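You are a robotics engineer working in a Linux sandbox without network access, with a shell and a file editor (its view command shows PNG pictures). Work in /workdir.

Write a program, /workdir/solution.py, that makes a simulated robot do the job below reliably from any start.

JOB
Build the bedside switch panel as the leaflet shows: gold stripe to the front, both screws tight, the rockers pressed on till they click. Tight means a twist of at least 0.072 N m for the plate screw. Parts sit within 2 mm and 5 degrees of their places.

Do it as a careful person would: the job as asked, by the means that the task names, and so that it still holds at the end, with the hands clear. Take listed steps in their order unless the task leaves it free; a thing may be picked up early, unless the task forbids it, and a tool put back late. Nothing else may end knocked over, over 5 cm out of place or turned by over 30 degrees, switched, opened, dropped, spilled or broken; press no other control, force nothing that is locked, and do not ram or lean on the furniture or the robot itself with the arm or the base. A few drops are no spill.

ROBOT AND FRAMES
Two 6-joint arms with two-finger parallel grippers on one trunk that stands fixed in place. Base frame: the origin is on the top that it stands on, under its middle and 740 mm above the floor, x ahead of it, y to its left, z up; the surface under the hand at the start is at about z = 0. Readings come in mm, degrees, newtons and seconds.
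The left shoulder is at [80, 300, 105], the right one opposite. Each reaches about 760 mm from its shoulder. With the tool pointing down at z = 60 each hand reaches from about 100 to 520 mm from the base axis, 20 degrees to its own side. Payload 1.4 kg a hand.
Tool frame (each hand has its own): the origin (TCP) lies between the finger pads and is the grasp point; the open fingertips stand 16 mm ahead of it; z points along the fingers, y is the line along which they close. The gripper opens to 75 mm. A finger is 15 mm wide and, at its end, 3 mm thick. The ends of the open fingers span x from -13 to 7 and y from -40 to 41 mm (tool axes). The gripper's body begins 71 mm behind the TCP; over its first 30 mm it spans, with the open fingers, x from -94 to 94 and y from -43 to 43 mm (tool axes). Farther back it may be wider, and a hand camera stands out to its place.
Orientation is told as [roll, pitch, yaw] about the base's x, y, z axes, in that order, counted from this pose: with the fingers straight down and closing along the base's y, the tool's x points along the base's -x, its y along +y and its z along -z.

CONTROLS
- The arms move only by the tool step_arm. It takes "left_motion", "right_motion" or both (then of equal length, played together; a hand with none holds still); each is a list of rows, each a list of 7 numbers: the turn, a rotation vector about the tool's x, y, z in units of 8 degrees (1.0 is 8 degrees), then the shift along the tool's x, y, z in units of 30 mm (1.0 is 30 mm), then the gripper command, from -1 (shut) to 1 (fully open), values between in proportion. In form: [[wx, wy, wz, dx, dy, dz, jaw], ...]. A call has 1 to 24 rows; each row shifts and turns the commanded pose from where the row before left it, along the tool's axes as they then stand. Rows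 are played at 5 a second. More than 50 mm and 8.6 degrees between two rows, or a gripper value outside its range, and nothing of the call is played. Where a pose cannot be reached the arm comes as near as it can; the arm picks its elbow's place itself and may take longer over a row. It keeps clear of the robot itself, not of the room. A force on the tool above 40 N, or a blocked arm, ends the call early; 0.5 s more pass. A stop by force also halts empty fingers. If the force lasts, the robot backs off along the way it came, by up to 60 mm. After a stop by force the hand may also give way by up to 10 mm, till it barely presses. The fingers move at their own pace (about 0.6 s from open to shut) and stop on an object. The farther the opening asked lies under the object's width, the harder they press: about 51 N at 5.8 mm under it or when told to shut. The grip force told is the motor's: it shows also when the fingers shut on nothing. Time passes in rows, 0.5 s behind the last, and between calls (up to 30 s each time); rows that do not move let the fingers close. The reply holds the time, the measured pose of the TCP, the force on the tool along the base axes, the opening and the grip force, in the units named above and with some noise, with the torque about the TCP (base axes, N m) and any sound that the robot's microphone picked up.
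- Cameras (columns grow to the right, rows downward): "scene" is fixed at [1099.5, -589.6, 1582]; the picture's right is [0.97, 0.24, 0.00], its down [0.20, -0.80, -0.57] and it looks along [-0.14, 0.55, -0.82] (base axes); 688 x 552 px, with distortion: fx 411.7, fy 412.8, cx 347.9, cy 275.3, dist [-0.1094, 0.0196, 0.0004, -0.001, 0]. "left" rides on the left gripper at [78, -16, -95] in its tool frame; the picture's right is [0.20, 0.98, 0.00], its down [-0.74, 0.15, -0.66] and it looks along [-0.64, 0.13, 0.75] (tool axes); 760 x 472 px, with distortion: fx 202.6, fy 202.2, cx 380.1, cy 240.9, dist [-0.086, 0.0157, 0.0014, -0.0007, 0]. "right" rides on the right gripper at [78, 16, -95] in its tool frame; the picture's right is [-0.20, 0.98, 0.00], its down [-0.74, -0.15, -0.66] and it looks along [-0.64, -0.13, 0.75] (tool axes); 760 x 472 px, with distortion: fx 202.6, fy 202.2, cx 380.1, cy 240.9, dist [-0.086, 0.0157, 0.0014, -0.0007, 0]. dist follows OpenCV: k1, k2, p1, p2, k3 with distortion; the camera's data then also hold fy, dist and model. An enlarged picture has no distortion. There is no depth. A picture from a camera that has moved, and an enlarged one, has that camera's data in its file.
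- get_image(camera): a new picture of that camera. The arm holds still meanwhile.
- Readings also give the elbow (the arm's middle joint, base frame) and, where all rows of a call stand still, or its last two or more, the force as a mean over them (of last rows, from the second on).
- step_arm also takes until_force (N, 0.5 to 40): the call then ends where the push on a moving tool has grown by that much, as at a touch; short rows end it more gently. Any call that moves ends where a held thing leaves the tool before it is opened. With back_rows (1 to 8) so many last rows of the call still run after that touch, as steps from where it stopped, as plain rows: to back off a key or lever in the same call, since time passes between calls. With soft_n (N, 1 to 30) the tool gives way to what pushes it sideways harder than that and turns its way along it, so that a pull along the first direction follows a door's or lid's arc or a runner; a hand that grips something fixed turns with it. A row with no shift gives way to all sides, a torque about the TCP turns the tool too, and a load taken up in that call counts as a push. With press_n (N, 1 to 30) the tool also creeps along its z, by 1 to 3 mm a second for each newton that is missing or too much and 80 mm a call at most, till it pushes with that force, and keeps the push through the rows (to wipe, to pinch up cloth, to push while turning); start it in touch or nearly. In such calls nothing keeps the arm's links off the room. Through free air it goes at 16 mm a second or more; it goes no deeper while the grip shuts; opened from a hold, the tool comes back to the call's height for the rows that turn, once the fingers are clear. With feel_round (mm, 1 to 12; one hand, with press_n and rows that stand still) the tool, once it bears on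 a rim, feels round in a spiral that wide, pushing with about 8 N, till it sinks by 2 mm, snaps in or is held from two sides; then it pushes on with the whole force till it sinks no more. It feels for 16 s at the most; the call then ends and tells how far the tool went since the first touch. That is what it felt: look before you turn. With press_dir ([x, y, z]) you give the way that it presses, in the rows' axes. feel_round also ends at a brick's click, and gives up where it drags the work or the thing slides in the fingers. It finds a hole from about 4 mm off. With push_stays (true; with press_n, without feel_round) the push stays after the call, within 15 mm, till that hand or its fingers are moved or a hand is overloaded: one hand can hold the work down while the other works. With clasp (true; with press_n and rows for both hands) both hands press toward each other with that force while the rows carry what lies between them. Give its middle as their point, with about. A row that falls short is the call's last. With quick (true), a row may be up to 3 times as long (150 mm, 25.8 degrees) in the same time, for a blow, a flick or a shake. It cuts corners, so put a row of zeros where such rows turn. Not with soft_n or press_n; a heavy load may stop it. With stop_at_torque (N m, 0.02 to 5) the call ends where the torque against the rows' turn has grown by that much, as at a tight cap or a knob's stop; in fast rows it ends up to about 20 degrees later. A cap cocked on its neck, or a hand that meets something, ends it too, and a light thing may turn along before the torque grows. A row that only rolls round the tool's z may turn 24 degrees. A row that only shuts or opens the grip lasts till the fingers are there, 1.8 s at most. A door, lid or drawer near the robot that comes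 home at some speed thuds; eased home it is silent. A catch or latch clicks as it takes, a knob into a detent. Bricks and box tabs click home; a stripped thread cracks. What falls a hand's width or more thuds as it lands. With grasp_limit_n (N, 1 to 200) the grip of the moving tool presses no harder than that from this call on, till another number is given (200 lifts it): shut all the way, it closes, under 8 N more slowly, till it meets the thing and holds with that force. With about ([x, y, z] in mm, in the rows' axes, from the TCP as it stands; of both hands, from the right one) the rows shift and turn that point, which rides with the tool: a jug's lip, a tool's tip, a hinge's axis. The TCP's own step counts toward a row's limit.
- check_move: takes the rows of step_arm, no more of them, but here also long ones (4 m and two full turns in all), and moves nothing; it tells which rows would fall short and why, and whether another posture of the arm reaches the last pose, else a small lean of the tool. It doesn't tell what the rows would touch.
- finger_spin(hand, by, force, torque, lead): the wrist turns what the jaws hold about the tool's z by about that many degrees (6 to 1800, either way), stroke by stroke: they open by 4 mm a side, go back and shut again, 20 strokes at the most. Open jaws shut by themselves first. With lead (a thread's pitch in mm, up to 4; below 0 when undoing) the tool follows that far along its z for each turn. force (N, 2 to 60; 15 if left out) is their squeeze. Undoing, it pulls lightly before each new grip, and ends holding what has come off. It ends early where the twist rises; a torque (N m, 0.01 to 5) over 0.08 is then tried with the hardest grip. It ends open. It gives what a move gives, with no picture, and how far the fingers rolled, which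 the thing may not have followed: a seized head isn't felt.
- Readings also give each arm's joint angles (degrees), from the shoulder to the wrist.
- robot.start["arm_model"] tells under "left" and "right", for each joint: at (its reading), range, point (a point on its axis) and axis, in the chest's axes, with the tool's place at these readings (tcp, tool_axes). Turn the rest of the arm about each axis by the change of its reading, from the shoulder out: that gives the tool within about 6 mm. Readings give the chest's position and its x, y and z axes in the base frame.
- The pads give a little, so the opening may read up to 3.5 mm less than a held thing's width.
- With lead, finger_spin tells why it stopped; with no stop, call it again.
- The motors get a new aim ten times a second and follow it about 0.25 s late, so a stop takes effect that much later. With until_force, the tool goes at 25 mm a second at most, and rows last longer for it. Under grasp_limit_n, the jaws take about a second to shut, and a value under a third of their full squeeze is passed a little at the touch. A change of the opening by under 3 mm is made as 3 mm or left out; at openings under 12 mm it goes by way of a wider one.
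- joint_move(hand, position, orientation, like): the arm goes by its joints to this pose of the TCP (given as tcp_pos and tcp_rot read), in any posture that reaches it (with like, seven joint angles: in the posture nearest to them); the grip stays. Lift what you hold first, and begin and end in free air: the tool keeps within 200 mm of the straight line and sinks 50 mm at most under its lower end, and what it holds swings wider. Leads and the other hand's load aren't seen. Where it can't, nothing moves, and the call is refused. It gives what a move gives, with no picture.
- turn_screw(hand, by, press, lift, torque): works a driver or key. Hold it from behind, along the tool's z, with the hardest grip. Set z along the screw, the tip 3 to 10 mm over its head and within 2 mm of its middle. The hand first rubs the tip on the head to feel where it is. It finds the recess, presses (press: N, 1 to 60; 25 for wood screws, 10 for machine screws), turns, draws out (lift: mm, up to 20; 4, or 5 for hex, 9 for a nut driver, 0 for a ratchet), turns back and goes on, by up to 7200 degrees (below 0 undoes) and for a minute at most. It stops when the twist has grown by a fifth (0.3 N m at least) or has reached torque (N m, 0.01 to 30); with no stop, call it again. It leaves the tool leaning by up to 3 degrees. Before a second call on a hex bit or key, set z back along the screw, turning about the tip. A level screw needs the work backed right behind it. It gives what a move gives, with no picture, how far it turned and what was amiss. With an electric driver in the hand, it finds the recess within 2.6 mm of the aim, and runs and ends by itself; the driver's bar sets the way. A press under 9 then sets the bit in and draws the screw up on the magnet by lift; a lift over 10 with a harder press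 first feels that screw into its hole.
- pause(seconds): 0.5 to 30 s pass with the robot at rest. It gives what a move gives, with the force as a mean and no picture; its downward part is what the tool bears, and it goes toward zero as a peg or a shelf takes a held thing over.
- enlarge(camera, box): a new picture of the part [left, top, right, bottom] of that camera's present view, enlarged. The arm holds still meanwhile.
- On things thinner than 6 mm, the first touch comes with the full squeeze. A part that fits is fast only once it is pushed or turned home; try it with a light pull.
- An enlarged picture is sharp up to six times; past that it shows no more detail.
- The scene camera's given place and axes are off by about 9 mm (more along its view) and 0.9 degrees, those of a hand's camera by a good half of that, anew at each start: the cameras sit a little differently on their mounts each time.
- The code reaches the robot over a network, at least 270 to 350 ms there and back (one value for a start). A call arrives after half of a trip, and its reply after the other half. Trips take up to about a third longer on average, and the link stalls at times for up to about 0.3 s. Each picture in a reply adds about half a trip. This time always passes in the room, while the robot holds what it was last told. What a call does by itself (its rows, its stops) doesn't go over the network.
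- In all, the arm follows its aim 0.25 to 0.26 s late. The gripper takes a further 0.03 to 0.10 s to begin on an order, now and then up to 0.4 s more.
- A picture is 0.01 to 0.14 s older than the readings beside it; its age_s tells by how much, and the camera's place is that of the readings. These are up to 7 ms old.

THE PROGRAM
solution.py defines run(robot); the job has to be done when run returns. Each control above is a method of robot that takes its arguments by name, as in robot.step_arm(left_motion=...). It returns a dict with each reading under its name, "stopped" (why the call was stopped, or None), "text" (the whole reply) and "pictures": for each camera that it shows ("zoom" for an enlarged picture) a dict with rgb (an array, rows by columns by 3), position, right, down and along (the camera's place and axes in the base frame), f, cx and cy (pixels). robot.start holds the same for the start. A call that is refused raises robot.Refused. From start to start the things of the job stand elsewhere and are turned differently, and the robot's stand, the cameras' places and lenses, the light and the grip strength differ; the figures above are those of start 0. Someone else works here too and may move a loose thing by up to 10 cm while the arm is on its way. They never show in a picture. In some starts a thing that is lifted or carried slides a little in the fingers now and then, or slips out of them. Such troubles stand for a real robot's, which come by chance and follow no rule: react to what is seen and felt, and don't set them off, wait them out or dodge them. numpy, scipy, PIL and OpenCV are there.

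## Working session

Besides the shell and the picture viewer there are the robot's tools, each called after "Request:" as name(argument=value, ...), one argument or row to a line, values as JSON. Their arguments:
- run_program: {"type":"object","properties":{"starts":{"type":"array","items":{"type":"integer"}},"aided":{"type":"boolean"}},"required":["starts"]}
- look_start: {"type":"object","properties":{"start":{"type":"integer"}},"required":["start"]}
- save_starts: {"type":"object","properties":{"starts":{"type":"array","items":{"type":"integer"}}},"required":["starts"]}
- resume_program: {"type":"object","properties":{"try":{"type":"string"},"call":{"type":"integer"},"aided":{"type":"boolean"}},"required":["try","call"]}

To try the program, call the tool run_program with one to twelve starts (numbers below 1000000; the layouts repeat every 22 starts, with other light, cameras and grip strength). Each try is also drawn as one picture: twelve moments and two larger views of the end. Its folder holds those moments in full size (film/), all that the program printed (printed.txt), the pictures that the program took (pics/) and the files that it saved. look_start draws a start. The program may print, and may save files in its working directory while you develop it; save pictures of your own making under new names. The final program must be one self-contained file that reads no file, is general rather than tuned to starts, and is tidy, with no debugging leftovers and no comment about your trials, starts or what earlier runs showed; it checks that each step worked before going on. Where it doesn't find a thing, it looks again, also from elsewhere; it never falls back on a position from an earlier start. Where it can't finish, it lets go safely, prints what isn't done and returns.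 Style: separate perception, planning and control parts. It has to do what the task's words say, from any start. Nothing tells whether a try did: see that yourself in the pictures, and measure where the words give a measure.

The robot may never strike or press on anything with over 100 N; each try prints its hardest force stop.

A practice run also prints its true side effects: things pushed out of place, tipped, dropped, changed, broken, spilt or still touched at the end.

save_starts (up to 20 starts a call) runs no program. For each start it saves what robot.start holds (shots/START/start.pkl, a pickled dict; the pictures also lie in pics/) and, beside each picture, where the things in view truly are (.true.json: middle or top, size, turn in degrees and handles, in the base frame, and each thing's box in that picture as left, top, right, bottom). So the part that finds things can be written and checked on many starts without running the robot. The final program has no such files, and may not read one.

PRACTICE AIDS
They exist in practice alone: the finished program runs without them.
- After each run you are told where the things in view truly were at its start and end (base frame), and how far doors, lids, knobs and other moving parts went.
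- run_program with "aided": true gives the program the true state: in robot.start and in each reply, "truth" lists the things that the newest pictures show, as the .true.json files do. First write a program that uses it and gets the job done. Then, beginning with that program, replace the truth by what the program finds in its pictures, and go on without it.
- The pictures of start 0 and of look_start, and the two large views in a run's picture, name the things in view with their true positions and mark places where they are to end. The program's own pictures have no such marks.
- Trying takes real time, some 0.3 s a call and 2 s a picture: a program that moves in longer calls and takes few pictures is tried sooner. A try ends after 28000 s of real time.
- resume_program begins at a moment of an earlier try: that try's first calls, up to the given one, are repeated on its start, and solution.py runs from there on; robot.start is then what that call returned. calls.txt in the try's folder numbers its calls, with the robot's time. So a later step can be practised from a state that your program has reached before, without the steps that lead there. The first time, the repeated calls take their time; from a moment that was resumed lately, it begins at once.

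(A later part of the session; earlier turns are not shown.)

```bash
cd /workdir; cat src/vision.py src/calib.py
```

```text
# ======================================================================================
# Perception: pictures, edge models and fitting
# ======================================================================================


class Picture:
    """A picture with its lens. `told` is the camera's pose as read, `pose` as best known."""

    def __init__(self, data):
        self.rgb = np.ascontiguousarray(data["rgb"])
        self.size = np.array(self.rgb.shape[1::-1])
        self.focal = np.array([data["f"], data.get("fy", data["f"])], float)
        self.centre = np.array([data["cx"], data["cy"]], float)
        self.dist = np.array(data.get("dist", np.zeros(5)), float)
        u, _, vt = np.linalg.svd(np.array([data["right"], data["down"], data["along"]], float).T)
        self.told = pose(data["position"], u @ vt)
        self.pose = self.told
        self.hidden_by = []
        self.smooth = cv2.GaussianBlur(self.rgb.astype(np.float32), (0, 0), 0.7)
        self._maps = {}

    def project(self, points):
        """Pixels of base-frame points; far outside the picture for points behind the lens."""
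        c = (np.asarray(points, float) - self.pose[:3, 3]) @ self.pose[:3, :3]
        depth = np.maximum(c[..., 2], 1e-3)
        x, y = c[..., 0] / depth, c[..., 1] / depth
        if self.dist.any():
            k1, k2, p1, p2, _ = self.dist
            r2 = np.minimum(x * x + y * y, 12.0)
            gain = 1 + r2 * (k1 + k2 * r2)
            x, y = x * gain + 2 * p1 * x * y + p2 * (r2 + 2 * x * x), y * gain + p1 * (r2 + 2 * y * y) + 2 * p2 * x * y
        return np.clip(np.stack([x, y], -1) * self.focal + self.centre, -2e4, 2e4)

    def rays(self, uv):
        """Base-frame directions through these pixels."""
        K = np.array([[self.focal[0], 0, self.centre[0]], [0, self.focal[1], self.centre[1]], [0, 0, 1]])
        stop = (cv2.TERM_CRITERIA_COUNT, 30, 0)
        xy = cv2.undistortPointsIter(np.asarray(uv, float).reshape(-1, 1, 2), K, self.dist, None, None, stop)[:, 0]
        return unit(np.c_[xy, np.ones(len(xy))] @ self.pose[:3, :3].T)

    def on_level(self, uv, z):
        d = self.rays(uv)
        return self.pose[:3, 3] + d * ((z - self.pose[2, 3]) / np.minimum(d[:, 2:], -1e-3))

    def inside(self, uv, rim=3):
        return ((uv >= rim) & (uv <= self.size - 1 - rim)).all(-1)

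    def read(self, uv):
        """Colours at an array of pixels."""
        flat = np.asarray(uv, np.float32).reshape(-1, 2)
        rows = np.resize(flat, (-(-len(flat) // 1024), 1024, 2))
        values = cv2.remap(self.smooth, rows, None, cv2.INTER_LINEAR, borderMode=cv2.BORDER_REPLICATE)
        return values.reshape(-1, 3)[:len(flat)].reshape(np.shape(uv)[:-1] + (3,))

    def open_view(self, points):
        """Which points lie in the part of a hand camera's whole view that the hand leaves free."""
        uv = self.project(points)
        return self.inside(uv, 8) & (uv[:, 1] < 215 + np.maximum(np.abs(uv[:, 0] - self.centre[0]) - 150, 0))

    def clear(self, points, others=()):
        """Which points lie in the picture with nothing known in front of them."""
        ok = self.inside(self.project(points))
        for shape, T in list(self.hidden_by) + list(others):
            back = inv(T)
            ok[ok] = ~shape.hides(apply(back, points[ok]), apply(back, self.pose[:3, 3]))
        return ok

    def edge_maps(self, spread):
        """Edge strength (0 to 1) for each of 12 directions, widened by `spread` pixels."""
        if spread not in self._maps:
            shrink = max(1, spread // 2)
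            img = cv2.resize(self.smooth, None, fx=1 / shrink, fy=1 / shrink, interpolation=cv2.INTER_AREA)
            gx, gy = (cv2.Sobel(img, cv2.CV_32F, i, 1 - i, scale=0.125) for i in (1, 0))
            xx, xy, yy = (cv2.blur(dot(a, b), (3, 3)) for a, b in ((gx, gx), (gx, gy), (gy, gy)))
            level = cv2.blur(img.mean(2), (5, 5)) + 25.0
            reach = max(1, round(spread / shrink))
            maps = []
            for a in np.arange(12) * np.pi / 12:
                c, s = np.cos(a), np.sin(a)
                across = np.sqrt(np.maximum(c * c * xx + 2 * c * s * xy + s * s * yy, 0))
                along = np.sqrt(np.maximum(s * s * xx - 2 * c * s * xy + c * c * yy, 0))
                g = (np.maximum(across - 1.8 * along, 0) / level).astype(np.float32)
                g = cv2.dilate(g / (g + 0.06), np.ones((2 * reach - 1,) * 2, np.uint8))
                maps.append(np.pad(cv2.GaussianBlur(g, (0, 0), 0.6 * reach), 1))
            self._maps[spread] = shrink, np.array(maps)
        return self._maps[spread]


class Shape:
    """A thing's edges and the convex solids that hide what lies behind them."""

    def __init__(self):
        self.edges = np.zeros((0, 14))
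        self.solids = []
        self.corners = np.zeros((0, 3))

    def line(self, a, b, n1, n2=None, fillet=0.0, weight=1.0):
        """An edge between faces with these normals; a painted line has only one."""
        row = np.r_[a, b, n1, n1 if n2 is None else n2, fillet, weight]
        self.edges = np.vstack([self.edges, row])
        return self

    def solid(self, points):
        points = np.asarray(points, float)
        planes = np.unique(ConvexHull(points).equations.round(5), axis=0)
        self.solids.append(planes)
        self.corners = np.vstack([self.corners, points])
        return self

    def cuboid(self, xs, ys, zs):
        return self.solid([[x, y, z] for x in xs for y in ys for z in zs])

    def rim(self, xs, ys, z, face=Z, out=1, fillet=0.0, weight=1.0, gap=0.5):
        """A level rectangle of edges: out is 1 round a block, -1 round an opening, 0 for paint."""
        for side, y in zip((-1, 1), ys):
            self.line((xs[0] + gap, y, z), (xs[1] - gap, y, z), face, side * out * Y if out else None, fillet, weight)
        for side, x in zip((-1, 1), xs):
            self.line((x, ys[0] + gap, z), (x, ys[1] - gap, z), face, side * out * X if out else None, fillet, weight)
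        return self

    def block(self, xs, ys, zs, fillet=0.0, corner=None, weight=1.0, foot=0.3, filled=True):
        corner = fillet if corner is None else corner
        self.rim(xs, ys, zs[1], Z, 1, fillet, weight, corner + 0.5)
        if foot:
            self.rim(xs, ys, zs[0], -Z, 1, 0.0, weight * foot, corner + 0.5)
        if zs[1] - zs[0] > 2 * fillet + 3:
            for i, x in zip((-1, 1), xs):
                for j, y in zip((-1, 1), ys):
                    self.line((x, y, zs[0] + 0.5), (x, y, zs[1] - fillet - 0.5), i * X, j * Y, corner, weight)
        return self.cuboid(xs, ys, zs) if filled else self

    def circle(self, centre, radius, face=Z, out=0, fillet=0.0, weight=1.0, count=16):
        for a in np.arange(count) * 2 * np.pi / count:
            radial, along = np.array([np.cos(a), np.sin(a), 0]), np.array([-np.sin(a), np.cos(a), 0])
            middle, half = centre + radius * radial, along * radius * np.pi / count * 0.7
            self.line(middle - half, middle + half, face, out * radial if out else None, fillet, weight)
        return self

    def rod(self, x, y, zs, radius, weight=1.0):
        """An upright cylinder, seen by its two outlines."""
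        for a, b in (zs, zs[::-1]):
            self.line((x, y, a), (x, y, b), np.zeros(3), None, radius, weight)
        ring = [(x + radius * np.cos(a), y + radius * np.sin(a)) for a in np.arange(8) * np.pi / 4]
        return self.solid([(*p, z) for p in ring for z in zs])

    def add(self, other, T=np.eye(4), weight=1.0):
        """Join another shape, standing at pose T in this one's frame."""
        e, R = other.edges, T[:3, :3]
        if weight:
            moved = np.c_[apply(T, e[:, 0:3]), apply(T, e[:, 3:6]), e[:, 6:9] @ R.T, e[:, 9:12] @ R.T,
                          e[:, 12], e[:, 13] * weight]
            self.edges = np.vstack([self.edges, moved])
        for planes in other.solids:
            normals = planes[:, :3] @ R.T
            self.solids.append(np.c_[normals, planes[:, 3] - normals @ T[:3, 3]])
        self.corners = np.vstack([self.corners, apply(T, other.corners)])
        return self

    def hides(self, points, eye, slack=0.12):
        """Whether the way from each point to the eye leads through a solid."""
        hidden = np.zeros(len(points), bool)
        for planes in self.solids:
            start = points @ planes[:, :3].T + planes[:, 3] + slack
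            rate = (eye - points) @ planes[:, :3].T
            t = -start / np.where(np.abs(rate) < 1e-9, 1e-9, rate)
            enter = np.where(rate < 0, t, 0).max(1, initial=0)
            leave = np.where(rate >= 0, t, 1).min(1, initial=1)
            hidden |= enter < leave
        return hidden

    def outline(self, index, fraction, eye):
        """Points, directions and weights of edge samples as they show from the eye."""
        e = self.edges[index]
        n1, n2, fillet = e[:, 6:9], e[:, 9:12], e[:, 12:13]
        along = unit(e[:, 3:6] - e[:, 0:3])
        points = e[:, 0:3] + fraction[:, None] * (e[:, 3:6] - e[:, 0:3])
        view = unit(eye - points)
        f1, f2 = dot(n1, view), dot(n2, view)
        is_rod, is_paint = ~n1.any(1), dot(n1, n2) > 0.99
        crease = (np.minimum(f1, f2) > 0) & ~is_paint
        sideways = unit(np.cross(along, view))
        sideways *= np.where(is_rod | (dot(sideways, n1 + n2) > 0), 1, -1)[:, None]
        bulge = np.where(crease[:, None], unit(n1 + n2), sideways)
        points = points + fillet * (bulge - (n1 + n2))
        weight = e[:, 13] * (is_rod | (np.maximum(f1, f2) > 0.08)) * np.where(crease & (fillet[:, 0] > 0.4), 0.25, 1)
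        return points, along, weight, points + fillet * (n1 + n2 + is_rod[:, None] * 0.1 * bulge) * 0.6

    def samples(self, T, pic, step, others=()):
        """Edge samples about `step` pixels apart that the picture shows of this shape at pose T."""
        a, b = self.edges[:, 0:3], self.edges[:, 3:6]
        distance = np.linalg.norm(apply(T, (a + b) / 2) - pic.pose[:3, 3], axis=1)
        length = np.linalg.norm(b - a, axis=1) * pic.focal[0] / np.maximum(distance, 60)
        count = np.clip(np.round(length / step), 1, 200).astype(int)
        index = np.repeat(np.arange(len(a)), count)
        fraction = (np.arange(len(index)) - np.repeat(np.cumsum(count) - count, count) + 0.5) / count[index]
        eye = apply(inv(T), pic.pose[:3, 3])
        _, _, weight, outer = self.outline(index, fraction, eye)
        ok = weight > 0
        ok[ok] = pic.clear(apply(T, outer[ok]), others)
        ok[ok] = ~self.hides(outer[ok], eye)
        return index[ok], fraction[ok], np.minimum(length / step, 1)[index[ok]]


class Trace:
    """The visible edge samples of a shape in one picture."""

    def __init__(self, shape, T, pic, step=6.0, others=()):
        self.pic = pic
        self.index, self.fraction, share = shape.samples(T, pic, step, others)
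        local, along, weight, _ = shape.outline(self.index, self.fraction, apply(inv(T), pic.pose[:3, 3]))
        self.points, self.weight = apply(T, local), weight * share
        self.uv = pic.project(self.points)
        self.slope = np.stack([pic.project(self.points + 0.1 * a) - self.uv for a in np.eye(3)], -1) * 10
        tangent = unit(np.einsum("nij,nj->ni", self.slope, along @ T[:3, :3].T))
        self.normal = np.c_[-tangent[:, 1], tangent[:, 0]]

    def motion(self, centre):
        """Pixel motion (n x 2 x 6) for shifts in mm and turns in degrees about the centre."""
        turn = np.cross((self.points - centre)[:, None, :], self.slope) * np.pi / 180
        return np.concatenate([self.slope, turn], 2)

    def peaks(self, reach, keep=4):
        """Offsets along the normals, and strengths from 0 to 1, of the picture's edges near each sample."""
        steps = np.arange(-reach - 2, reach + 3)
        line = self.uv[:, None] + steps[:, None] * self.normal[:, None]
        tangent = np.c_[self.normal[:, 1], -self.normal[:, 0]][:, None]
        colours = sum(self.pic.read(line + t * tangent) for t in (-2, -1, 0, 1, 2)) / 5
        slope = np.linalg.norm(colours[:, 2:] - colours[:, :-2], axis=2) / 2
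        level = ndimage.uniform_filter1d(colours.mean(2), 5, axis=1)[:, 2:-2] + 25.0
        before, here, after = slope[:, :-2], slope[:, 1:-1], slope[:, 2:]
        strength = np.maximum(here - 0.8, 0) / level * ((here > before) & (here >= after))
        strength *= self.pic.inside(line[:, 2:-2], 1)
        offset = steps[2:-2] + 0.5 * (before - after) / np.minimum(before - 2 * here + after, -1e-6)
        best = np.argsort(-strength, axis=1)[:, :keep]
        strength = np.take_along_axis(strength, best, 1)
        return np.take_along_axis(offset, best, 1), strength / (strength + 0.05)


class Fit:
    """A fitted pose, its covariance (shift, then turn, base axes) and the share of edges that were found."""

    def __init__(self, T, covariance, support, amount):
        self.pose, self.covariance, self.support, self.amount = T, covariance, support, amount


def nudged(T, v):
    """T shifted, and turned about its own origin, along the base axes."""
    return pose(T[:3, 3] + v[:3], from_rotvec(v[3:]) @ T[:3, :3])


def difference(T, T0):
    return np.r_[T[:3, 3] - T0[:3, 3], rotvec(T[:3, :3] @ T0[:3, :3].T)]


def refine(shape, T, pics, sigma, others=(), prior=None, reach=0.0):
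    """Pull a shape's pose onto the edges, from up to `reach` mm off. sigma says how far it may lie from the prior."""
    prior = T if prior is None else prior
    sigma = np.asarray(sigma, float)
    stiffness = np.diag(sigma ** -2.0) if sigma.ndim == 1 else np.linalg.inv(sigma)
    normal, support, amount = stiffness, 0.0, 0.0
    scale = max(pic.focal[0] / max(np.linalg.norm(T[:3, 3] - pic.pose[:3, 3]), 120) for pic in pics)
    finest = max(1.0, 0.17 * scale)
    for width in np.geomspace(max(4 * finest, 0.6 * reach * scale), finest, 3):
        traces = [t for t in (Trace(shape, T, p, 6.0, others) for p in pics) if len(t.uv)]
        if not traces:
            break
        offsets, strengths = map(np.vstack, zip(*(t.peaks(int(2.5 * width) + 1) for t in traces)))
        J = np.vstack([np.einsum("ni,nij->nj", t.normal, t.motion(T[:3, 3])) for t in traces])
        weight = np.concatenate([t.weight for t in traces])
        away, v = difference(T, prior), np.zeros(6)
        for w in np.linspace(width, 0.65 * width, 6):
            misfit = offsets - (J @ v)[:, None]
            belief = strengths * np.exp(-0.5 * (misfit / w) ** 2)
            belief /= belief.sum(1, keepdims=True) + 0.3
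            trust = weight * belief.sum(1) / (3.0 * w * w)
            target = (belief * offsets).sum(1) / (belief.sum(1) + 1e-9)
            normal = J.T @ (J * trust[:, None]) + stiffness
            v = np.linalg.solve(normal, J.T @ (trust * target) - stiffness @ away)
        T = nudged(T, v)
        hit = (strengths * np.exp(-0.5 * ((offsets - (J @ v)[:, None]) / (1.2 * finest)) ** 2)).max(1)
        support, amount = weight @ hit / weight.sum(), weight.sum()
    return Fit(T, np.linalg.inv(normal), support, amount)


def lattice(**ranges):
    """All combinations of offsets; each of x, y, z, roll, pitch, yaw is given as (reach, step)."""
    axes = []
    for name in ("x", "y", "z", "roll", "pitch", "yaw"):
        reach, step = ranges.get(name, (0, 1))
        n = int(np.ceil(reach / step - 1e-6))
        axes.append(np.arange(-n, n + 1) * step)
    return np.stack(np.meshgrid(*axes, indexing="ij"), -1).reshape(-1, 6)


def score_offsets(shape, T, pics, offsets, blur, others=(), most=260):
    """How well the shape's edges meet the pictures' edges, for each small offset from T; blur in mm."""
    total, amount = np.zeros(len(offsets)), 1e-6
    for pic in pics:
        trace = Trace(shape, T, pic, 8.0, others)
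        if len(trace.uv) < 4:
            continue
        pick = np.linspace(0, len(trace.uv) - 1, min(most, len(trace.uv))).astype(int)
        scale = np.median(np.linalg.norm(trace.slope, axis=(1, 2))) / np.sqrt(2)
        shrink, maps = pic.edge_maps(int(np.clip(round(blur * scale), 1, 10)))
        motion = (trace.motion(T[:3, 3])[pick] / shrink).astype(np.float32)
        uv = ((trace.uv[pick] + 0.5) / shrink + 1).astype(np.float32)
        turn = np.round(np.arctan2(trace.normal[pick, 1], trace.normal[pick, 0]) * 12 / np.pi).astype(int) % 12
        weight = trace.weight[pick] * len(trace.uv) / len(pick)
        for i in range(0, len(offsets), 4000):
            chunk = offsets[i:i + 4000].astype(np.float32)
            u = np.clip(uv[:, 0] + chunk @ motion[:, 0].T, 0, maps.shape[2] - 1).astype(int)
            v = np.clip(uv[:, 1] + chunk @ motion[:, 1].T, 0, maps.shape[1] - 1).astype(int)
            total[i:i + 4000] += maps[turn, v, u] @ weight
        amount += weight.sum()
    return total / amount


def best_apart(offsets, scores, count, apart):
    """Indices of the best-scoring offsets that lie at least `apart` (six numbers) from one another."""
    scores, chosen = scores.copy(), []
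    while len(chosen) < count and np.isfinite(scores.max()):
        chosen.append(int(scores.argmax()))
        scores[(np.abs(offsets - offsets[chosen[-1]]) <= apart).all(1)] = -np.inf
    return chosen


def locate(shape, T, pics, offsets, blur, sigma, others=(), tries=3):
    """Search the offsets round T, refine the best few and return the best fit."""
    scores = score_offsets(shape, T, pics, offsets, blur, others)
    apart = np.r_[[1.6 * blur] * 3, [4.0] * 3]
    fits = [refine(shape, nudged(T, offsets[i]), pics, sigma, others, T, blur)
            for i in best_apart(offsets, scores, tries, apart)]
    return max(fits, key=lambda fit: fit.support)


class Calibration:
    """What one arm's readings leave out: joint offsets, give and play, the seat of the base and of the camera."""

    # Rows: offsets (deg), give (deg per N m), play with the motor's push, play with gravity, base, camera.
    MEAN = np.array([[0, 0, 0, 0, 0, 0], [0, 0.05, 0.04, 0.35, 0.3, 0.02], [-0.18, -0.06, -0.01, -0.03, -0.07, -0.07],
                     [0, 0, 0, 0.15, 0.12, 0.08], [0, 0, -1, 0, -0.8, 0], [0, 0, 0, 0, 0, 0]], float)
    SPREAD = np.array([[0.5, 0.6, 0.6, 3.0, 1.5, 2.0], [0.01, 0.02, 0.03, 0.12, 0.15, 0.1], [0.03] * 6,
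                       [0.01, 0.01, 0.01, 0.15, 0.06, 0.05], [12, 5, 4, 0.2, 0.35, 0.05], [4, 4, 4, 0.6, 0.6, 0.6]])
    JITTER = np.array([0.07, 0.03, 0.03, 0.07, 0.05, 0.05])

    def __init__(self, kinematics, mount):
        self.kinematics, self.mount = kinematics, mount
        self.values = self.MEAN.copy()
        self.covariance = np.diag(self.SPREAD.ravel() ** 2)

    def terms(self, q, lag):
        load = self.kinematics.gravity(q)
        return np.array([np.ones(6), load, np.tanh(lag / 0.2), np.tanh(load / 0.05)])

    def error(self, q, lag):
        """True joint angles less the read ones; lag is how far the command leads each joint."""
        return (self.terms(q, lag) * self.values[:4]).sum(0)

    @property
    def seat(self):
        foot = pose(self.kinematics.base)
        return foot @ from_twist(self.values[4]) @ inv(foot)

    @property
    def lens(self):
        """The camera's pose in the tool's frame."""
        return self.mount @ from_twist(self.values[5])

    def tool(self, q, lag=np.zeros(6)):
        return self.seat @ self.kinematics.forward(q + self.error(q, lag))

    def joints(self, T):
        """The joint readings that put the tool truly at T."""
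        q = self.kinematics.inverse(inv(self.seat) @ T)[0]
        return q - self.error(q - self.values[0], np.zeros(6))

    def slopes(self, q, lag, point):
        """How a point that rides with the camera moves and turns with each of the 36 values."""
        terms, seat = self.terms(q, lag), self.seat
        pivots, axes, tool = self.kinematics.frames(q + (terms * self.values[:4]).sum(0))
        camera = seat @ tool @ self.lens
        joints = turning(apply(seat, pivots), axes @ seat[:3, :3].T, point)
        return np.hstack([joints * t for t in terms] + [moving(pose(self.kinematics.base), point), moving(camera, point)])

    def doubt(self, q, lag, point):
        """Covariance of the pose of a thing at this point, as the camera would see it."""
        J = self.slopes(q, lag, point)
        return J @ self.covariance @ J.T + (J[:, :6] * self.JITTER ** 2) @ J[:, :6].T


def turning(pivots, axes, point):
    """Shift and turn (6 x n) at a point for one degree about each axis."""
    return np.hstack([np.cross(axes, point - pivots) * np.pi / 180, axes]).T


def moving(T, point):
    """Shift and turn (6 x 6) at a point for a millimetre along, and a degree about, each axis of T."""
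    return np.hstack([np.vstack([T[:3, :3], np.zeros((3, 3))]), turning(T[:3, 3], T[:3, :3].T, point)])


class Survey:
    """Adjusts an arm's calibration, and the places of the things it has seen, to all of its sightings."""

    FLOOR = np.diag([0.2, 0.2, 0.2, 0.06, 0.06, 0.04]) ** 2
    LEVEL = np.array([300.0, 300.0, 0.15, 0.05, 0.05, 100.0])

    def __init__(self, calibration):
        self.calibration = calibration
        self.places, self.firsts, self.sightings, self.grips = {}, {}, [], []

    def add(self, key, level, shot, fit):
        """A thing that lies flat at this level, and has not moved since it got this key, was fitted in a shot."""
        if key not in self.places:
            self.places[key] = self.firsts[key] = flat_pose(*fit.pose[:2, 3], level, yaw_of(fit.pose))
        self.sightings.append((key, shot.q, shot.lag, inv(shot.camera) @ fit.pose, fit.covariance))

    def add_fingers(self, lens, fit):
        """The fingers were fitted in the tool's frame, with the camera taken to sit at `lens`."""
        self.grips.append((inv(lens) @ fit.pose, fit.covariance + np.diag([0.3, 0.15, 0.3, 0.15, 0.3, 0.2]) ** 2))

    def adjust(self, rounds=3):
        c, keys = self.calibration, list(self.places)
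        size = 36 + 6 * len(keys)
        for _ in range(rounds):
            weights = np.r_[c.SPREAD.ravel(), np.tile(self.LEVEL, len(keys))] ** -2.0
            away = np.concatenate([(c.values - c.MEAN).ravel()] + [difference(self.places[k], self.firsts[k]) for k in keys])
            normal, pull = np.diag(weights), -weights * away
            for columns, J, misfit, covariance in self.equations(keys):
                W = np.linalg.inv(covariance)
                W /= max(1.0, np.sqrt(misfit @ W @ misfit / 16.0))
                normal[np.ix_(columns, columns)] += J.T @ W @ J
                pull[columns] -= J.T @ W @ misfit
            covariance = np.linalg.solve(normal, np.eye(size))
            step = covariance @ pull
            c.values, c.covariance = c.values + step[:36].reshape(6, 6), covariance[:36, :36]
            for i, key in enumerate(keys):
                self.places[key] = nudged(self.places[key], step[36 + 6 * i:42 + 6 * i])

    def equations(self, keys):
        c = self.calibration
        home = np.array([0.0, 25.0, 76.0, 79.0, 90.0, 0.0])
        at = c.tool(home)[:3, 3]
        yield np.arange(30), c.slopes(home, np.zeros(6), at)[:3, :30], at - c.kinematics.forward(home)[:3, 3], 9.0 * np.eye(3)
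        for seen, covariance in self.grips:
            yield np.arange(30, 36), moving(c.lens, np.zeros(3)), twist(c.lens @ seen), covariance
        for key, q, lag, seen, covariance in self.sightings:
            T = c.tool(q, lag) @ c.lens @ seen
            J = c.slopes(q, lag, T[:3, 3])
            columns = np.r_[:36, 36 + 6 * keys.index(key) + np.arange(6)]
            noise = 4 * covariance + self.FLOOR + (J[:, :6] * c.JITTER ** 2) @ J[:, :6].T
            yield columns, np.hstack([J, -np.eye(6)]), difference(T, self.places[key]), noise


def spot(calibration, shot, shape, guess, shift, turn, others=()):
    """Fit a thing that lies flat within about `shift` mm and `turn` degrees of the guess."""
    doubt = calibration.doubt(shot.q, shot.lag, guess[:3, 3]) + np.diag([shift, shift, 0.5, 0.3, 0.3, turn]) ** 2
    reach = np.sqrt(np.diag(doubt)) * 1.4
    pic = shot.pictures[0]
    step = max(1.0, reach[0] / 9, 2.0 * np.linalg.norm(guess[:3, 3] - pic.pose[:3, 3]) / pic.focal[0])
    swing = min(2.5, np.degrees(step / min(np.abs(shape.corners[:, :2]).max(), 100)))
    offsets = lattice(x=(reach[0], step), y=(reach[1], step), z=(reach[2] - step / 2, 1.3 * step), yaw=(reach[5] - swing / 2, swing))
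    return locate(shape, guess, shot.pictures, offsets, step, doubt, others)


def spot_held(shot, shape, tool, held, shift):
    """Fit a thing between the fingers, where it may have slid or swung by about `shift` mm."""
    grip = inv(held)
    shape, turn = Shape().add(shape, held), 1.5 * shift
    frame = np.kron(np.eye(2), tool[:3, :3])
    spread_ = np.array([shift, 0.7 * shift, shift, 0.5 * turn, turn, 0.5 * turn])
    offsets = lattice(x=(shift, 1), y=(shift, 1), z=(shift, 1), pitch=(turn - 1, 2.5)) @ frame.T
    fit = locate(shape, tool, shot.pictures, offsets, 1.0, frame @ np.diag(spread_ ** 2) @ frame.T)
    fit.pose = fit.pose @ inv(grip)
    return fit
```

```bash
cd /workdir; cat src/plan.py src/plan2.py src/plan3.py
```

```text
# ======================================================================================
# Planning: clearance, grasps and paths
# ======================================================================================


class Obstacles:
    """Blocks that the arm keeps clear of, and the table."""

    def __init__(self):
        self.backs, self.halves = np.zeros((0, 4, 4)), np.zeros((0, 3))

    def add(self, T, xs, ys, zs):
        span = np.array([xs, ys, zs], float)
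        self.backs = np.concatenate([self.backs, [inv(T @ pose(span.mean(1)))]])
        self.halves = np.vstack([self.halves, np.ptp(span, axis=1) / 2])
        return self

    def joined(self, other, T):
        """These blocks and the other ones, which are given in a frame at pose T."""
        union = Obstacles()
        union.backs, union.halves = np.concatenate([self.backs, other.backs @ inv(T)]), np.vstack([self.halves, other.halves])
        return union

    def distance(self, points):
        gap = points[:, 2].copy()
        if len(self.halves):
            local = points @ self.backs[:, :3, :3].transpose(0, 2, 1) + self.backs[:, None, :3, 3]
            out = np.abs(local) - self.halves[:, None]
            gaps = np.sqrt((np.maximum(out, 0) ** 2).sum(2)) + np.minimum(out.max(2), 0)
            gap = np.minimum(gap, gaps.min(0))
        return gap


class Body:
    """An arm as a set of spheres, each with the room it should keep round it."""

    def __init__(self, kinematics):
        self.kinematics = kinematics
        finger = []
        for (x0, y0, z0), (x1, y1, z1) in zip(FINGER, FINGER[1:]):
            for t in np.linspace(0, 1, int((z0 - z1) / 7) + 1, endpoint=False):
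                x, y, z = x0 + t * (x1 - x0), y0 + t * (y1 - y0), z0 + t * (z1 - z0)
                finger += [(6, 0, z), (x, 0, z), *spread((6, y, z), (x, 3, z), 14)]
        self.finger = np.array(finger)
        rail = [(x, y, -84, 15) for x in np.linspace(-80, -8, 5) for y in np.linspace(-36, 36, 5)]
        motor = [(-44, 0, z, 36) for z in (-115, -140, -166)]
        camera = [(78, -16 * kinematics.sign, -97, 20), (50, -10 * kinematics.sign, -112, 14), (20, 0, -120, 14)]
        self.hand = np.array(rail + motor + camera, float)

    def gripper(self, width):
        """Points of the hand in the tool's frame, and the room that each needs."""
        fingers = np.vstack([(self.finger + (0, width / 2, 0)) * (1, k, 1) for k in (-1, 1)])
        return np.vstack([self.hand[:, :3], fingers]), np.r_[self.hand[:, 3] + 4, np.minimum(0.05 * (15.7 - fingers[:, 2]), 3)]

    def spheres(self, q, width, load):
        pivots, _, tool = self.kinematics.frames(q)
        up = unit(np.cross(pivots[3] - pivots[2], np.cross(Z, pivots[3] - pivots[2])))
        links = np.vstack([np.linspace(pivots[1], pivots[2], 18), np.linspace(pivots[2] + 50 * up, pivots[3], 10),
                           np.linspace(pivots[3], pivots[4], 3)])
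        points, radii = self.gripper(width)
        return np.vstack([links, apply(tool, np.vstack([points, load[:, :3]]))]), np.r_[np.full(len(links), 37.0), radii, load[:, 3]]

    def clearance(self, q, width, obstacles, load=np.zeros((0, 4)), seat=np.eye(4)):
        points, radii = self.spheres(q, width, load)
        return (obstacles.distance(apply(seat, points)) - radii).min()


def row_cost(kinematics, path):
    """Running length of a joint path, in millimetres of the tool, with a degree counted as five."""
    poses = [kinematics.forward(q) for q in path]
    steps = [twist(inv(a) @ b) for a, b in zip(poses, poses[1:])]
    costs = [max(np.linalg.norm(v[:3]), 5 * np.linalg.norm(v[3:]), 2 * np.abs(b - a).max())
             for v, a, b in zip(steps, path, path[1:])]
    return np.r_[0, np.cumsum(costs)]


def between(a, b, step=2.0):
    """Joint angles along the straight way from a to b."""
    return np.linspace(a, b, int(np.abs((b - a) * (1, 1, 1, 0.6, 0.5, 0.3)).max() / step) + 2)


def find_way(start, goal, room):
    """Joint angles from start to goal, by way of other postures where needed; room(q) is the clearance at q."""
    spare = [min(room(start), 4.0) - 0.5, min(room(goal), 4.0) - 0.5]

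    def free(a, b):
        way = between(a, b)
        for q in way[np.argsort(np.arange(len(way)) % 4, kind="stable")]:
            away = [np.abs(q - end).max() for end in (start, goal)]
            if room(q) < min(4.0, *(s + 0.3 * d for s, d in zip(spare, away))):
                return False
        return True

    if free(start, goal):
        return between(start, goal)
    dice, raised = np.random.default_rng(0), np.array([0, -1.0, 0, 0, 0, 0])
    detours = [[(start + goal) / 2 + raised * a + (0, 0, b, 0, 0, 0)] for a in (6, 12, 20, 30) for b in (0, a / 2, a)]
    detours += [[start + raised * a + (0, 0, b, 0, 0, 0), goal + raised * a + (0, 0, b, 0, 0, 0)]
                for a in (5, 10, 18, 30, 45) for b in (0, a / 2, a)]
    for i in range(300):
        stops = [start + t * (goal - start) for t in sorted(dice.random(2))]
        detours.append([q + raised * 12 + dice.normal(size=6) * (6 + i / 15) for q in stops])
    for stops in detours:
        stops = [start] + [np.clip(q, Kinematics.LOW + (5, 5, 30, 5, 5, 5), Kinematics.HIGH - 5) for q in stops] + [goal]
        if all(room(q) > 4 for q in stops[1:-1]) and all(free(a, b) for a, b in zip(stops, stops[1:])):
            return np.vstack([between(a, b) for a, b in zip(stops, stops[1:])])
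    return None


def pointing(kinematics, p, lean, swing, roll):
    """Rotation of a tool near p that leans away from its arm, swings toward the middle and rolls."""
    away = p - kinematics.base
    heading = np.degrees(np.arctan2(away[1], away[0]))
    return rot("z", heading) @ rot("y", -lean) @ rot("x", -kinematics.sign * swing) @ rot("z", roll) @ DOWN


def viewpoints(calibration, frame, q, points, distances):
    """Tool poses from which the hand's camera sees the points, the best first; q is the present posture."""
    kinematics, lens, middle = calibration.kinematics, calibration.lens, points.mean(0)
    aim = rot("x", -33)
    found = []
    for distance, height, round_, roll in itertools.product(distances, (42, 56, 70, 84), range(0, 360, 30), range(0, 360, 30)):
        R = rot("z", round_) @ rot("y", 90 + height)
        camera = pose(middle - distance * R[:, 2], R @ rot("z", roll) @ aim)
        T = camera @ inv(lens)
        if T[2, 3] > 80 and T[2, 2] < -0.5 and kinematics.margin(T) > 6:
            frame.pose = camera
            seen = frame.open_view(points).mean()
            travel = np.abs((kinematics.inverse(T)[0] - q) * (1, 1, 1, 0.7, 0.7, 0.6)).max()
            found.append((seen + height / 250 - distance / 800 - travel / 400, T))
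    return [T for _, T in sorted(found, key=lambda item: -item[0])]


class Pushes:
    """Fingertip pushes square to the box's walls, and what each does to the box, in the box's frame."""

    SPIN, DRAG = 120.0, 9.0
    LENGTHS = (6, 10, 15, 21, 28, 37, 48, 60, 75, 92, 112, 135)

    def __init__(self):
        x, y = BOX_SIZE[:2] / 2
        along = (-116, -85, -58, -35, -16, 0, 16, 35, 58, 85, 116)
        spots = [(s, k * y, 0, -k) for k in (-1, 1) for s in along]
        spots += [(k * x, s, -k, 0) for k in (-1, 1) for s in (-36, -18, 0, 18, 36)]
        rows = np.array([(*spot, length) for spot in spots for length in self.LENGTHS], float)
        self.point, self.normal, self.length = rows[:, 0:2], rows[:, 2:4], rows[:, 4]
        self.lever = self.point[:, 0] * self.normal[:, 1] - self.point[:, 1] * self.normal[:, 0]
        self.result, self.halfway = self.motion(1.0), self.motion(0.5)

    def motion(self, fraction):
        """The box's x, y and yaw after this fraction of each push."""
        slide = fraction * self.length / (1 + (self.lever / self.SPIN) ** 2)
        turn = slide * self.lever / self.SPIN ** 2
        chord = self.normal * (slide * np.sinc(turn / (2 * np.pi)))[:, None]
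        return np.c_[carried(np.c_[0 * chord, np.degrees(turn / 2)], chord), np.degrees(turn)]


def carried(states, local):
    """Points (or x, y, yaw) given in the frames of box states, in the base frame; the two broadcast."""
    c, s = np.cos(np.radians(states[..., 2])), np.sin(np.radians(states[..., 2]))
    columns = [states[..., 0] + c * local[..., 0] - s * local[..., 1], states[..., 1] + s * local[..., 0] + c * local[..., 1]]
    return np.stack(columns + [states[..., 2] + local[..., 2]] if local.shape[-1] == 3 else columns, -1)


def state_of(T):
    return np.r_[T[:2, 3], yaw_of(T)]


def placed(state):
    return flat_pose(state[0], state[1], 0, state[2])


def friction(state, later):
    """Force and moment (N mm) about its middle that slide the box on toward a later state, for each newton of drag."""
    motion = np.r_[later[:2] - state[:2], Pushes.SPIN * np.radians(wrap(later[2] - state[2]))]
    fx, fy, moment = unit(motion)
    return np.array([fx, fy, 0, 0, 0, moment * Pushes.SPIN])


class Station:
    """A place for the box: along a fence of the yard, at about this yaw, with gaps (and their play) to two fences."""

    def __init__(self, yard, yaw, wanted):
        self.yard, self.fences = yard, list(wanted)
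        self.gap, self.play = np.array(list(wanted.values()), float).T
        normals = yard.fences()[self.fences, :2]
        self.state = np.array([0, 0, yaw + wrap(np.degrees(np.arctan2(normals[0, 1], normals[0, 0])) + 90 - yaw, 180)])
        self.state[:2] = np.linalg.solve(normals, self.gap - yard.gaps(self.state)[self.fences])

    def miss(self, states):
        """How far box states lie from here; under one is near enough."""
        off = np.abs(self.yard.gaps(states)[..., self.fences] - self.gap) / self.play
        return np.maximum(off.max(-1), np.abs(wrap(states[..., 2] - self.state[2])) / 5)


class Yard:
    """The free table between the leaflet and the trays, where the box is pushed about."""

    ORIGIN, CELL, CELLS = np.array([290.0, -260.0]), 15.0, (28, 35)
    TILTS = sorted(itertools.product((0, 12, 24, 36, 46), (0, 15, 30)), key=lambda tilt: np.hypot(*tilt))
    TIP_HEIGHT = 32.0

    def __init__(self, scene, arms):
        self.scene, self.arms, self.pushes = scene, arms, Pushes()
        leaflet = Scene()
        leaflet.leaflet = scene.leaflet
        around = leaflet.surroundings()
        self.tilts = np.full((2, *self.CELLS, 2), np.nan)
        for (k, arm), cell in itertools.product(enumerate(arms), np.ndindex(self.CELLS)):
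            p = np.r_[self.ORIGIN + np.array(cell) * self.CELL, self.TIP_HEIGHT + 15]
            if p[1] * arm.kinematics.sign > -90:
                for (lean, swing), roll in itertools.product(self.TILTS, (0, 80 * arm.kinematics.sign)):
                    T = pose(p, pointing(arm.kinematics, p, lean, swing, roll))
                    if arm.reaches(T, around, 0, rise=25, spare=3):
                        self.tilts[(k, *cell)] = T[:2, 2]
                        break

    def fences(self):
        """Lines (inward normal and offset) along the left tray, the right tray, the leaflet and the table's far edge."""
        left, right = self.scene.trays
        sides = [(-left[:3, 0], apply(left, (-TRAY_HALF[0], 0, 0))), (right[:3, 0], apply(right, (TRAY_HALF[0], 0, 0))),
                 (-self.scene.leaflet[:3, 1], self.scene.leaflet[:3, 3]), (-X, 690 * X)]
        return np.array([np.r_[n[:2], n @ p] for n, p in sides])

    def gaps(self, states):
        """Room between the box and each fence."""
        fences, yaw = self.fences(), np.radians(states[..., 2:])
        along = np.abs(np.cos(yaw) * fences[:, 0] + np.sin(yaw) * fences[:, 1])
        across = np.abs(np.cos(yaw) * fences[:, 1] - np.sin(yaw) * fences[:, 0])
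        return states[..., :2] @ fences[:, :2].T - fences[:, 2] - along * BOX_SIZE[0] / 2 - across * BOX_SIZE[1] / 2

    def route(self, state, goal):
        """Box states from one to the other, about 12 mm apart, that keep off the fences."""
        way = np.r_[goal[:2] - state[:2], wrap(goal[2] - state[2])]
        t = np.linspace(0, 1, int(np.linalg.norm(way * (1, 1, 2.2)) / 12) + 3)[:, None]
        states, normals = state + t * way, self.fences()[:, :2]
        wanted = np.minimum(16, np.minimum(self.gaps(state) + 60 * t, self.gaps(goal) + 60 * (1 - t)))
        for _ in range(30):
            states[1:-1] = (states[:-2] + 6 * states[1:-1] + states[2:]) / 8
            states[:, :2] += 0.7 * np.maximum(wanted - self.gaps(states), 0) @ normals
        return states

    def hold_for(self, route, opening):
        """The arm and the grip on a wall that take the box farthest along a route, and over how many of its states."""
        around, before, best = self.scene.surroundings(), self.scene.obstacles(), (-np.inf, None, None, 0)
        for arm, grip in itertools.product(self.arms, BOX.grips):
            if arm.reaches(placed(route[0]) @ grip.pose, before, opening, rise=30, spare=1):
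                count = 1
                while count < len(route) and arm.reaches(placed(route[count]) @ grip.pose, around, opening, 30, spare=2):
                    count += 1
                merit = count + 3 * (count == len(route)) - grip.lean / 40 - abs(grip.centre[0]) / 100
                if count > 1 and merit > best[0]:
                    best = merit, arm, grip, count
        return best[1:]

    def workable(self, states):
        """For each state and push: whether an arm can make it, and where the box ends."""
        pushes, states = self.pushes, states[:, None]
        result = carried(states, pushes.result)
        able = np.ones((2, *result.shape[:2]), bool)
        for state, back in ((states, 8), (result, 0)):
            cell = np.round((carried(state, pushes.point - back * pushes.normal) - self.ORIGIN) / self.CELL).astype(int)
            i, j = np.moveaxis(np.clip(cell, 0, np.array(self.CELLS) - 1), -1, 0)
            able &= dot(self.tilts[:, i, j], carried(state, pushes.normal) - state[..., :2]) > -0.03
        least = np.minimum(self.gaps(states) - 0.5, 2 + 0.06 * pushes.length[:, None])
        free = (self.gaps(result) > least).all(-1) & (self.gaps(carried(states, pushes.halfway)) > least).all(-1)
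        return able.any(0) & free, result

    def plan(self, state, miss, barred=()):
        """The first push of the shortest series after which miss(states) is under one."""
        states, firsts, costs, seen = state[None], np.array([-1]), np.zeros(1), np.zeros(0, int)
        for depth in range(14):
            found = []
            for part in np.array_split(np.arange(len(states)), len(states) // 200 + 1):
                able, result = self.workable(states[part])
                if not depth:
                    able[:, list(barred)] = False
                i, push = np.nonzero(able)
                cost = costs[part][i] + (self.pushes.length[push] / 150) ** 2
                found.append((result[i, push], np.where(depth, firsts[part][i], push), cost))
            states, firsts, costs = map(np.concatenate, zip(*found))
            if not len(states):
                break
            misses = miss(states)
            if misses.min() < 0.7:
                best = np.argmin(np.where(misses < 0.7, costs + misses, np.inf))
                return firsts[best], depth + 1
            cells = np.round(np.c_[states[:, :2] / 8, states[:, 2] % 360 / 4]).astype(int) @ (1, 200, 40000)
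            order = np.argsort(costs, kind="stable")
            keep = order[np.unique(cells[order], return_index=True)[1]]
            keep = keep[~np.isin(cells[keep], seen)]
            keep = keep[np.argsort(misses[keep])[:1200]]
            states, firsts, costs, seen = states[keep], firsts[keep], costs[keep], np.r_[seen, cells[keep]]
        return None, 0

    def strokes(self, push):
        """Ways for an arm to make a push, the best first: the arm, its tool's poses and the wall's normals on the way."""
        pushes, found = self.pushes, []
        states = carried(state_of(self.scene.box), np.array([pushes.motion(t)[push] for t in np.linspace(0, 1, 7)]))
        points = carried(states, pushes.point[push])
        normals = np.c_[carried(states, pushes.normal[push]) - states[:, :2], np.zeros(7)]
        for arm, (lean, swing), roll in itertools.product(self.arms, self.TILTS, range(-100, 101, 20)):
            R = pointing(arm.kinematics, np.r_[points[3], 0], lean, swing, roll)
            finger = SHUT_FINGERS @ R.T
            rise = self.TIP_HEIGHT - finger[:, 2].min()
            finger = finger[finger[:, 2] + rise < COVER_TOP]
            ahead = finger @ normals.T
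            overhang = (ahead.max(0) - ahead[finger[:, 2] < finger[:, 2].min() + 8].max(0)).max()
            way = [pose(np.r_[p - finger[a > a.max() - 0.7].mean(0)[:2], rise], R) for p, a in zip(points, ahead.T)]
            if overhang < 0.8 and min(arm.kinematics.margin(T) for T in way[::6]) > 4:
                toward = min((normals @ R[:, 2]).min(), 0.25)
                found.append((np.hypot(lean, swing) - 100 * toward + abs(roll) / 10, arm, way, normals))
        return [item[1:] for item in sorted(found, key=lambda item: item[0])]


SHUT_FINGERS = np.array([p for (x0, y0, z0), (x1, y1, z1) in zip(FINGER, FINGER[1:]) for k in (-1, 1)
                         for a, b in (((6, k * (y0 - 1.5), z0), (6, k * (y1 - 1.5), z1)), ((x0, k, z0), (x1, k, z1)))
                         for p in spread(a, b, 1.0)])


class Placing:
    """A grip that takes a thing to its seat, stopping `short` above it where the fingers have no room."""

    def __init__(self, grip, seat, short):
        self.grip, self.seat, self.short = grip, seat, short
        self.cost = grip.cost + 2.0 * short


class Handling:
    """Chooses how an arm is to take a thing up and bring it to a seat."""

    def __init__(self, scene, arm, thing):
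        self.scene, self.arm, self.thing = scene, arm, thing
        self.obstacles = scene.obstacles(thing)

    def opening(self, grip, T):
        """An opening with which the fingers can go down round the thing lying at T, or None."""
        for play in (12, 7):
            width = min(max(grip.width + play, 12), 75)
            if self.arm.reaches(T @ grip.pose, self.obstacles, width, rise=22, spare=0.2, load=NO_LOAD):
                return width
        return None

    def placings(self, seat, box):
        kind, inside, found = self.thing.kind, self.scene.assembly(self.thing), []
        around = self.scene.surroundings(self.thing)
        for turn, grip in itertools.product(kind.turns, kind.grips):
            turned = seat @ pose(R=rot("z", turn))
            points, radii = self.arm.body.gripper(grip.width + 4)
            points = apply(turned @ grip.pose, points)
            if self.arm.reaches(box @ turned @ grip.pose, around, grip.width + 4, rise=kind.entry + 10, load=NO_LOAD):
                for short in np.arange(0, kind.drop + 0.1, 0.5):
                    if (inside.distance(points + short * Z) - radii).min() > 0.3:
                        found.append(Placing(grip, turned, short))
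                        break
        return sorted(found, key=lambda placing: placing.cost)

    def choose(self, seat, box):
        """The cost, the placing and, where the grip has to be changed, the first grip and where to set the thing down."""
        placings, T = self.placings(seat, box), self.thing.pose
        first = sorted((grip for grip in self.thing.kind.grips if self.opening(grip, T)), key=lambda grip: grip.cost)
        best = min(((p.cost, p, None, None) for p in placings if p.grip in first), default=(np.inf, None, None, None), key=lambda c: c[0])
        if self.thing.kind in (GRID, COVER, SCREW):
            return best
        sign = self.arm.kinematics.sign
        spots = [flat_pose(x, sign * y, 0, yaw) for x, y in STAGING for yaw in range(0, 360, 15)]
        spots = [S for S in spots if self.obstacles.distance(apply(S, self.thing.kind.corners * (1.3, 1.3, 0) + 8 * Z)).min() > 7.9]
        for placing in placings:
            if placing.cost + 25 < best[0]:
                for S, grip in itertools.product([S for S in spots if self.opening(placing.grip, S)], first[:6]):
                    if self.arm.kinematics.margin(S @ placing.grip.pose) > 12 and self.arm.kinematics.margin(S @ grip.pose) > 12 and self.opening(grip, S):
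                        return placing.cost + 25, placing, grip, S
        return best


STAGING = ((285, 330), (285, 390), (230, 350), (290, 280))
NO_LOAD = np.zeros((0, 4))
```

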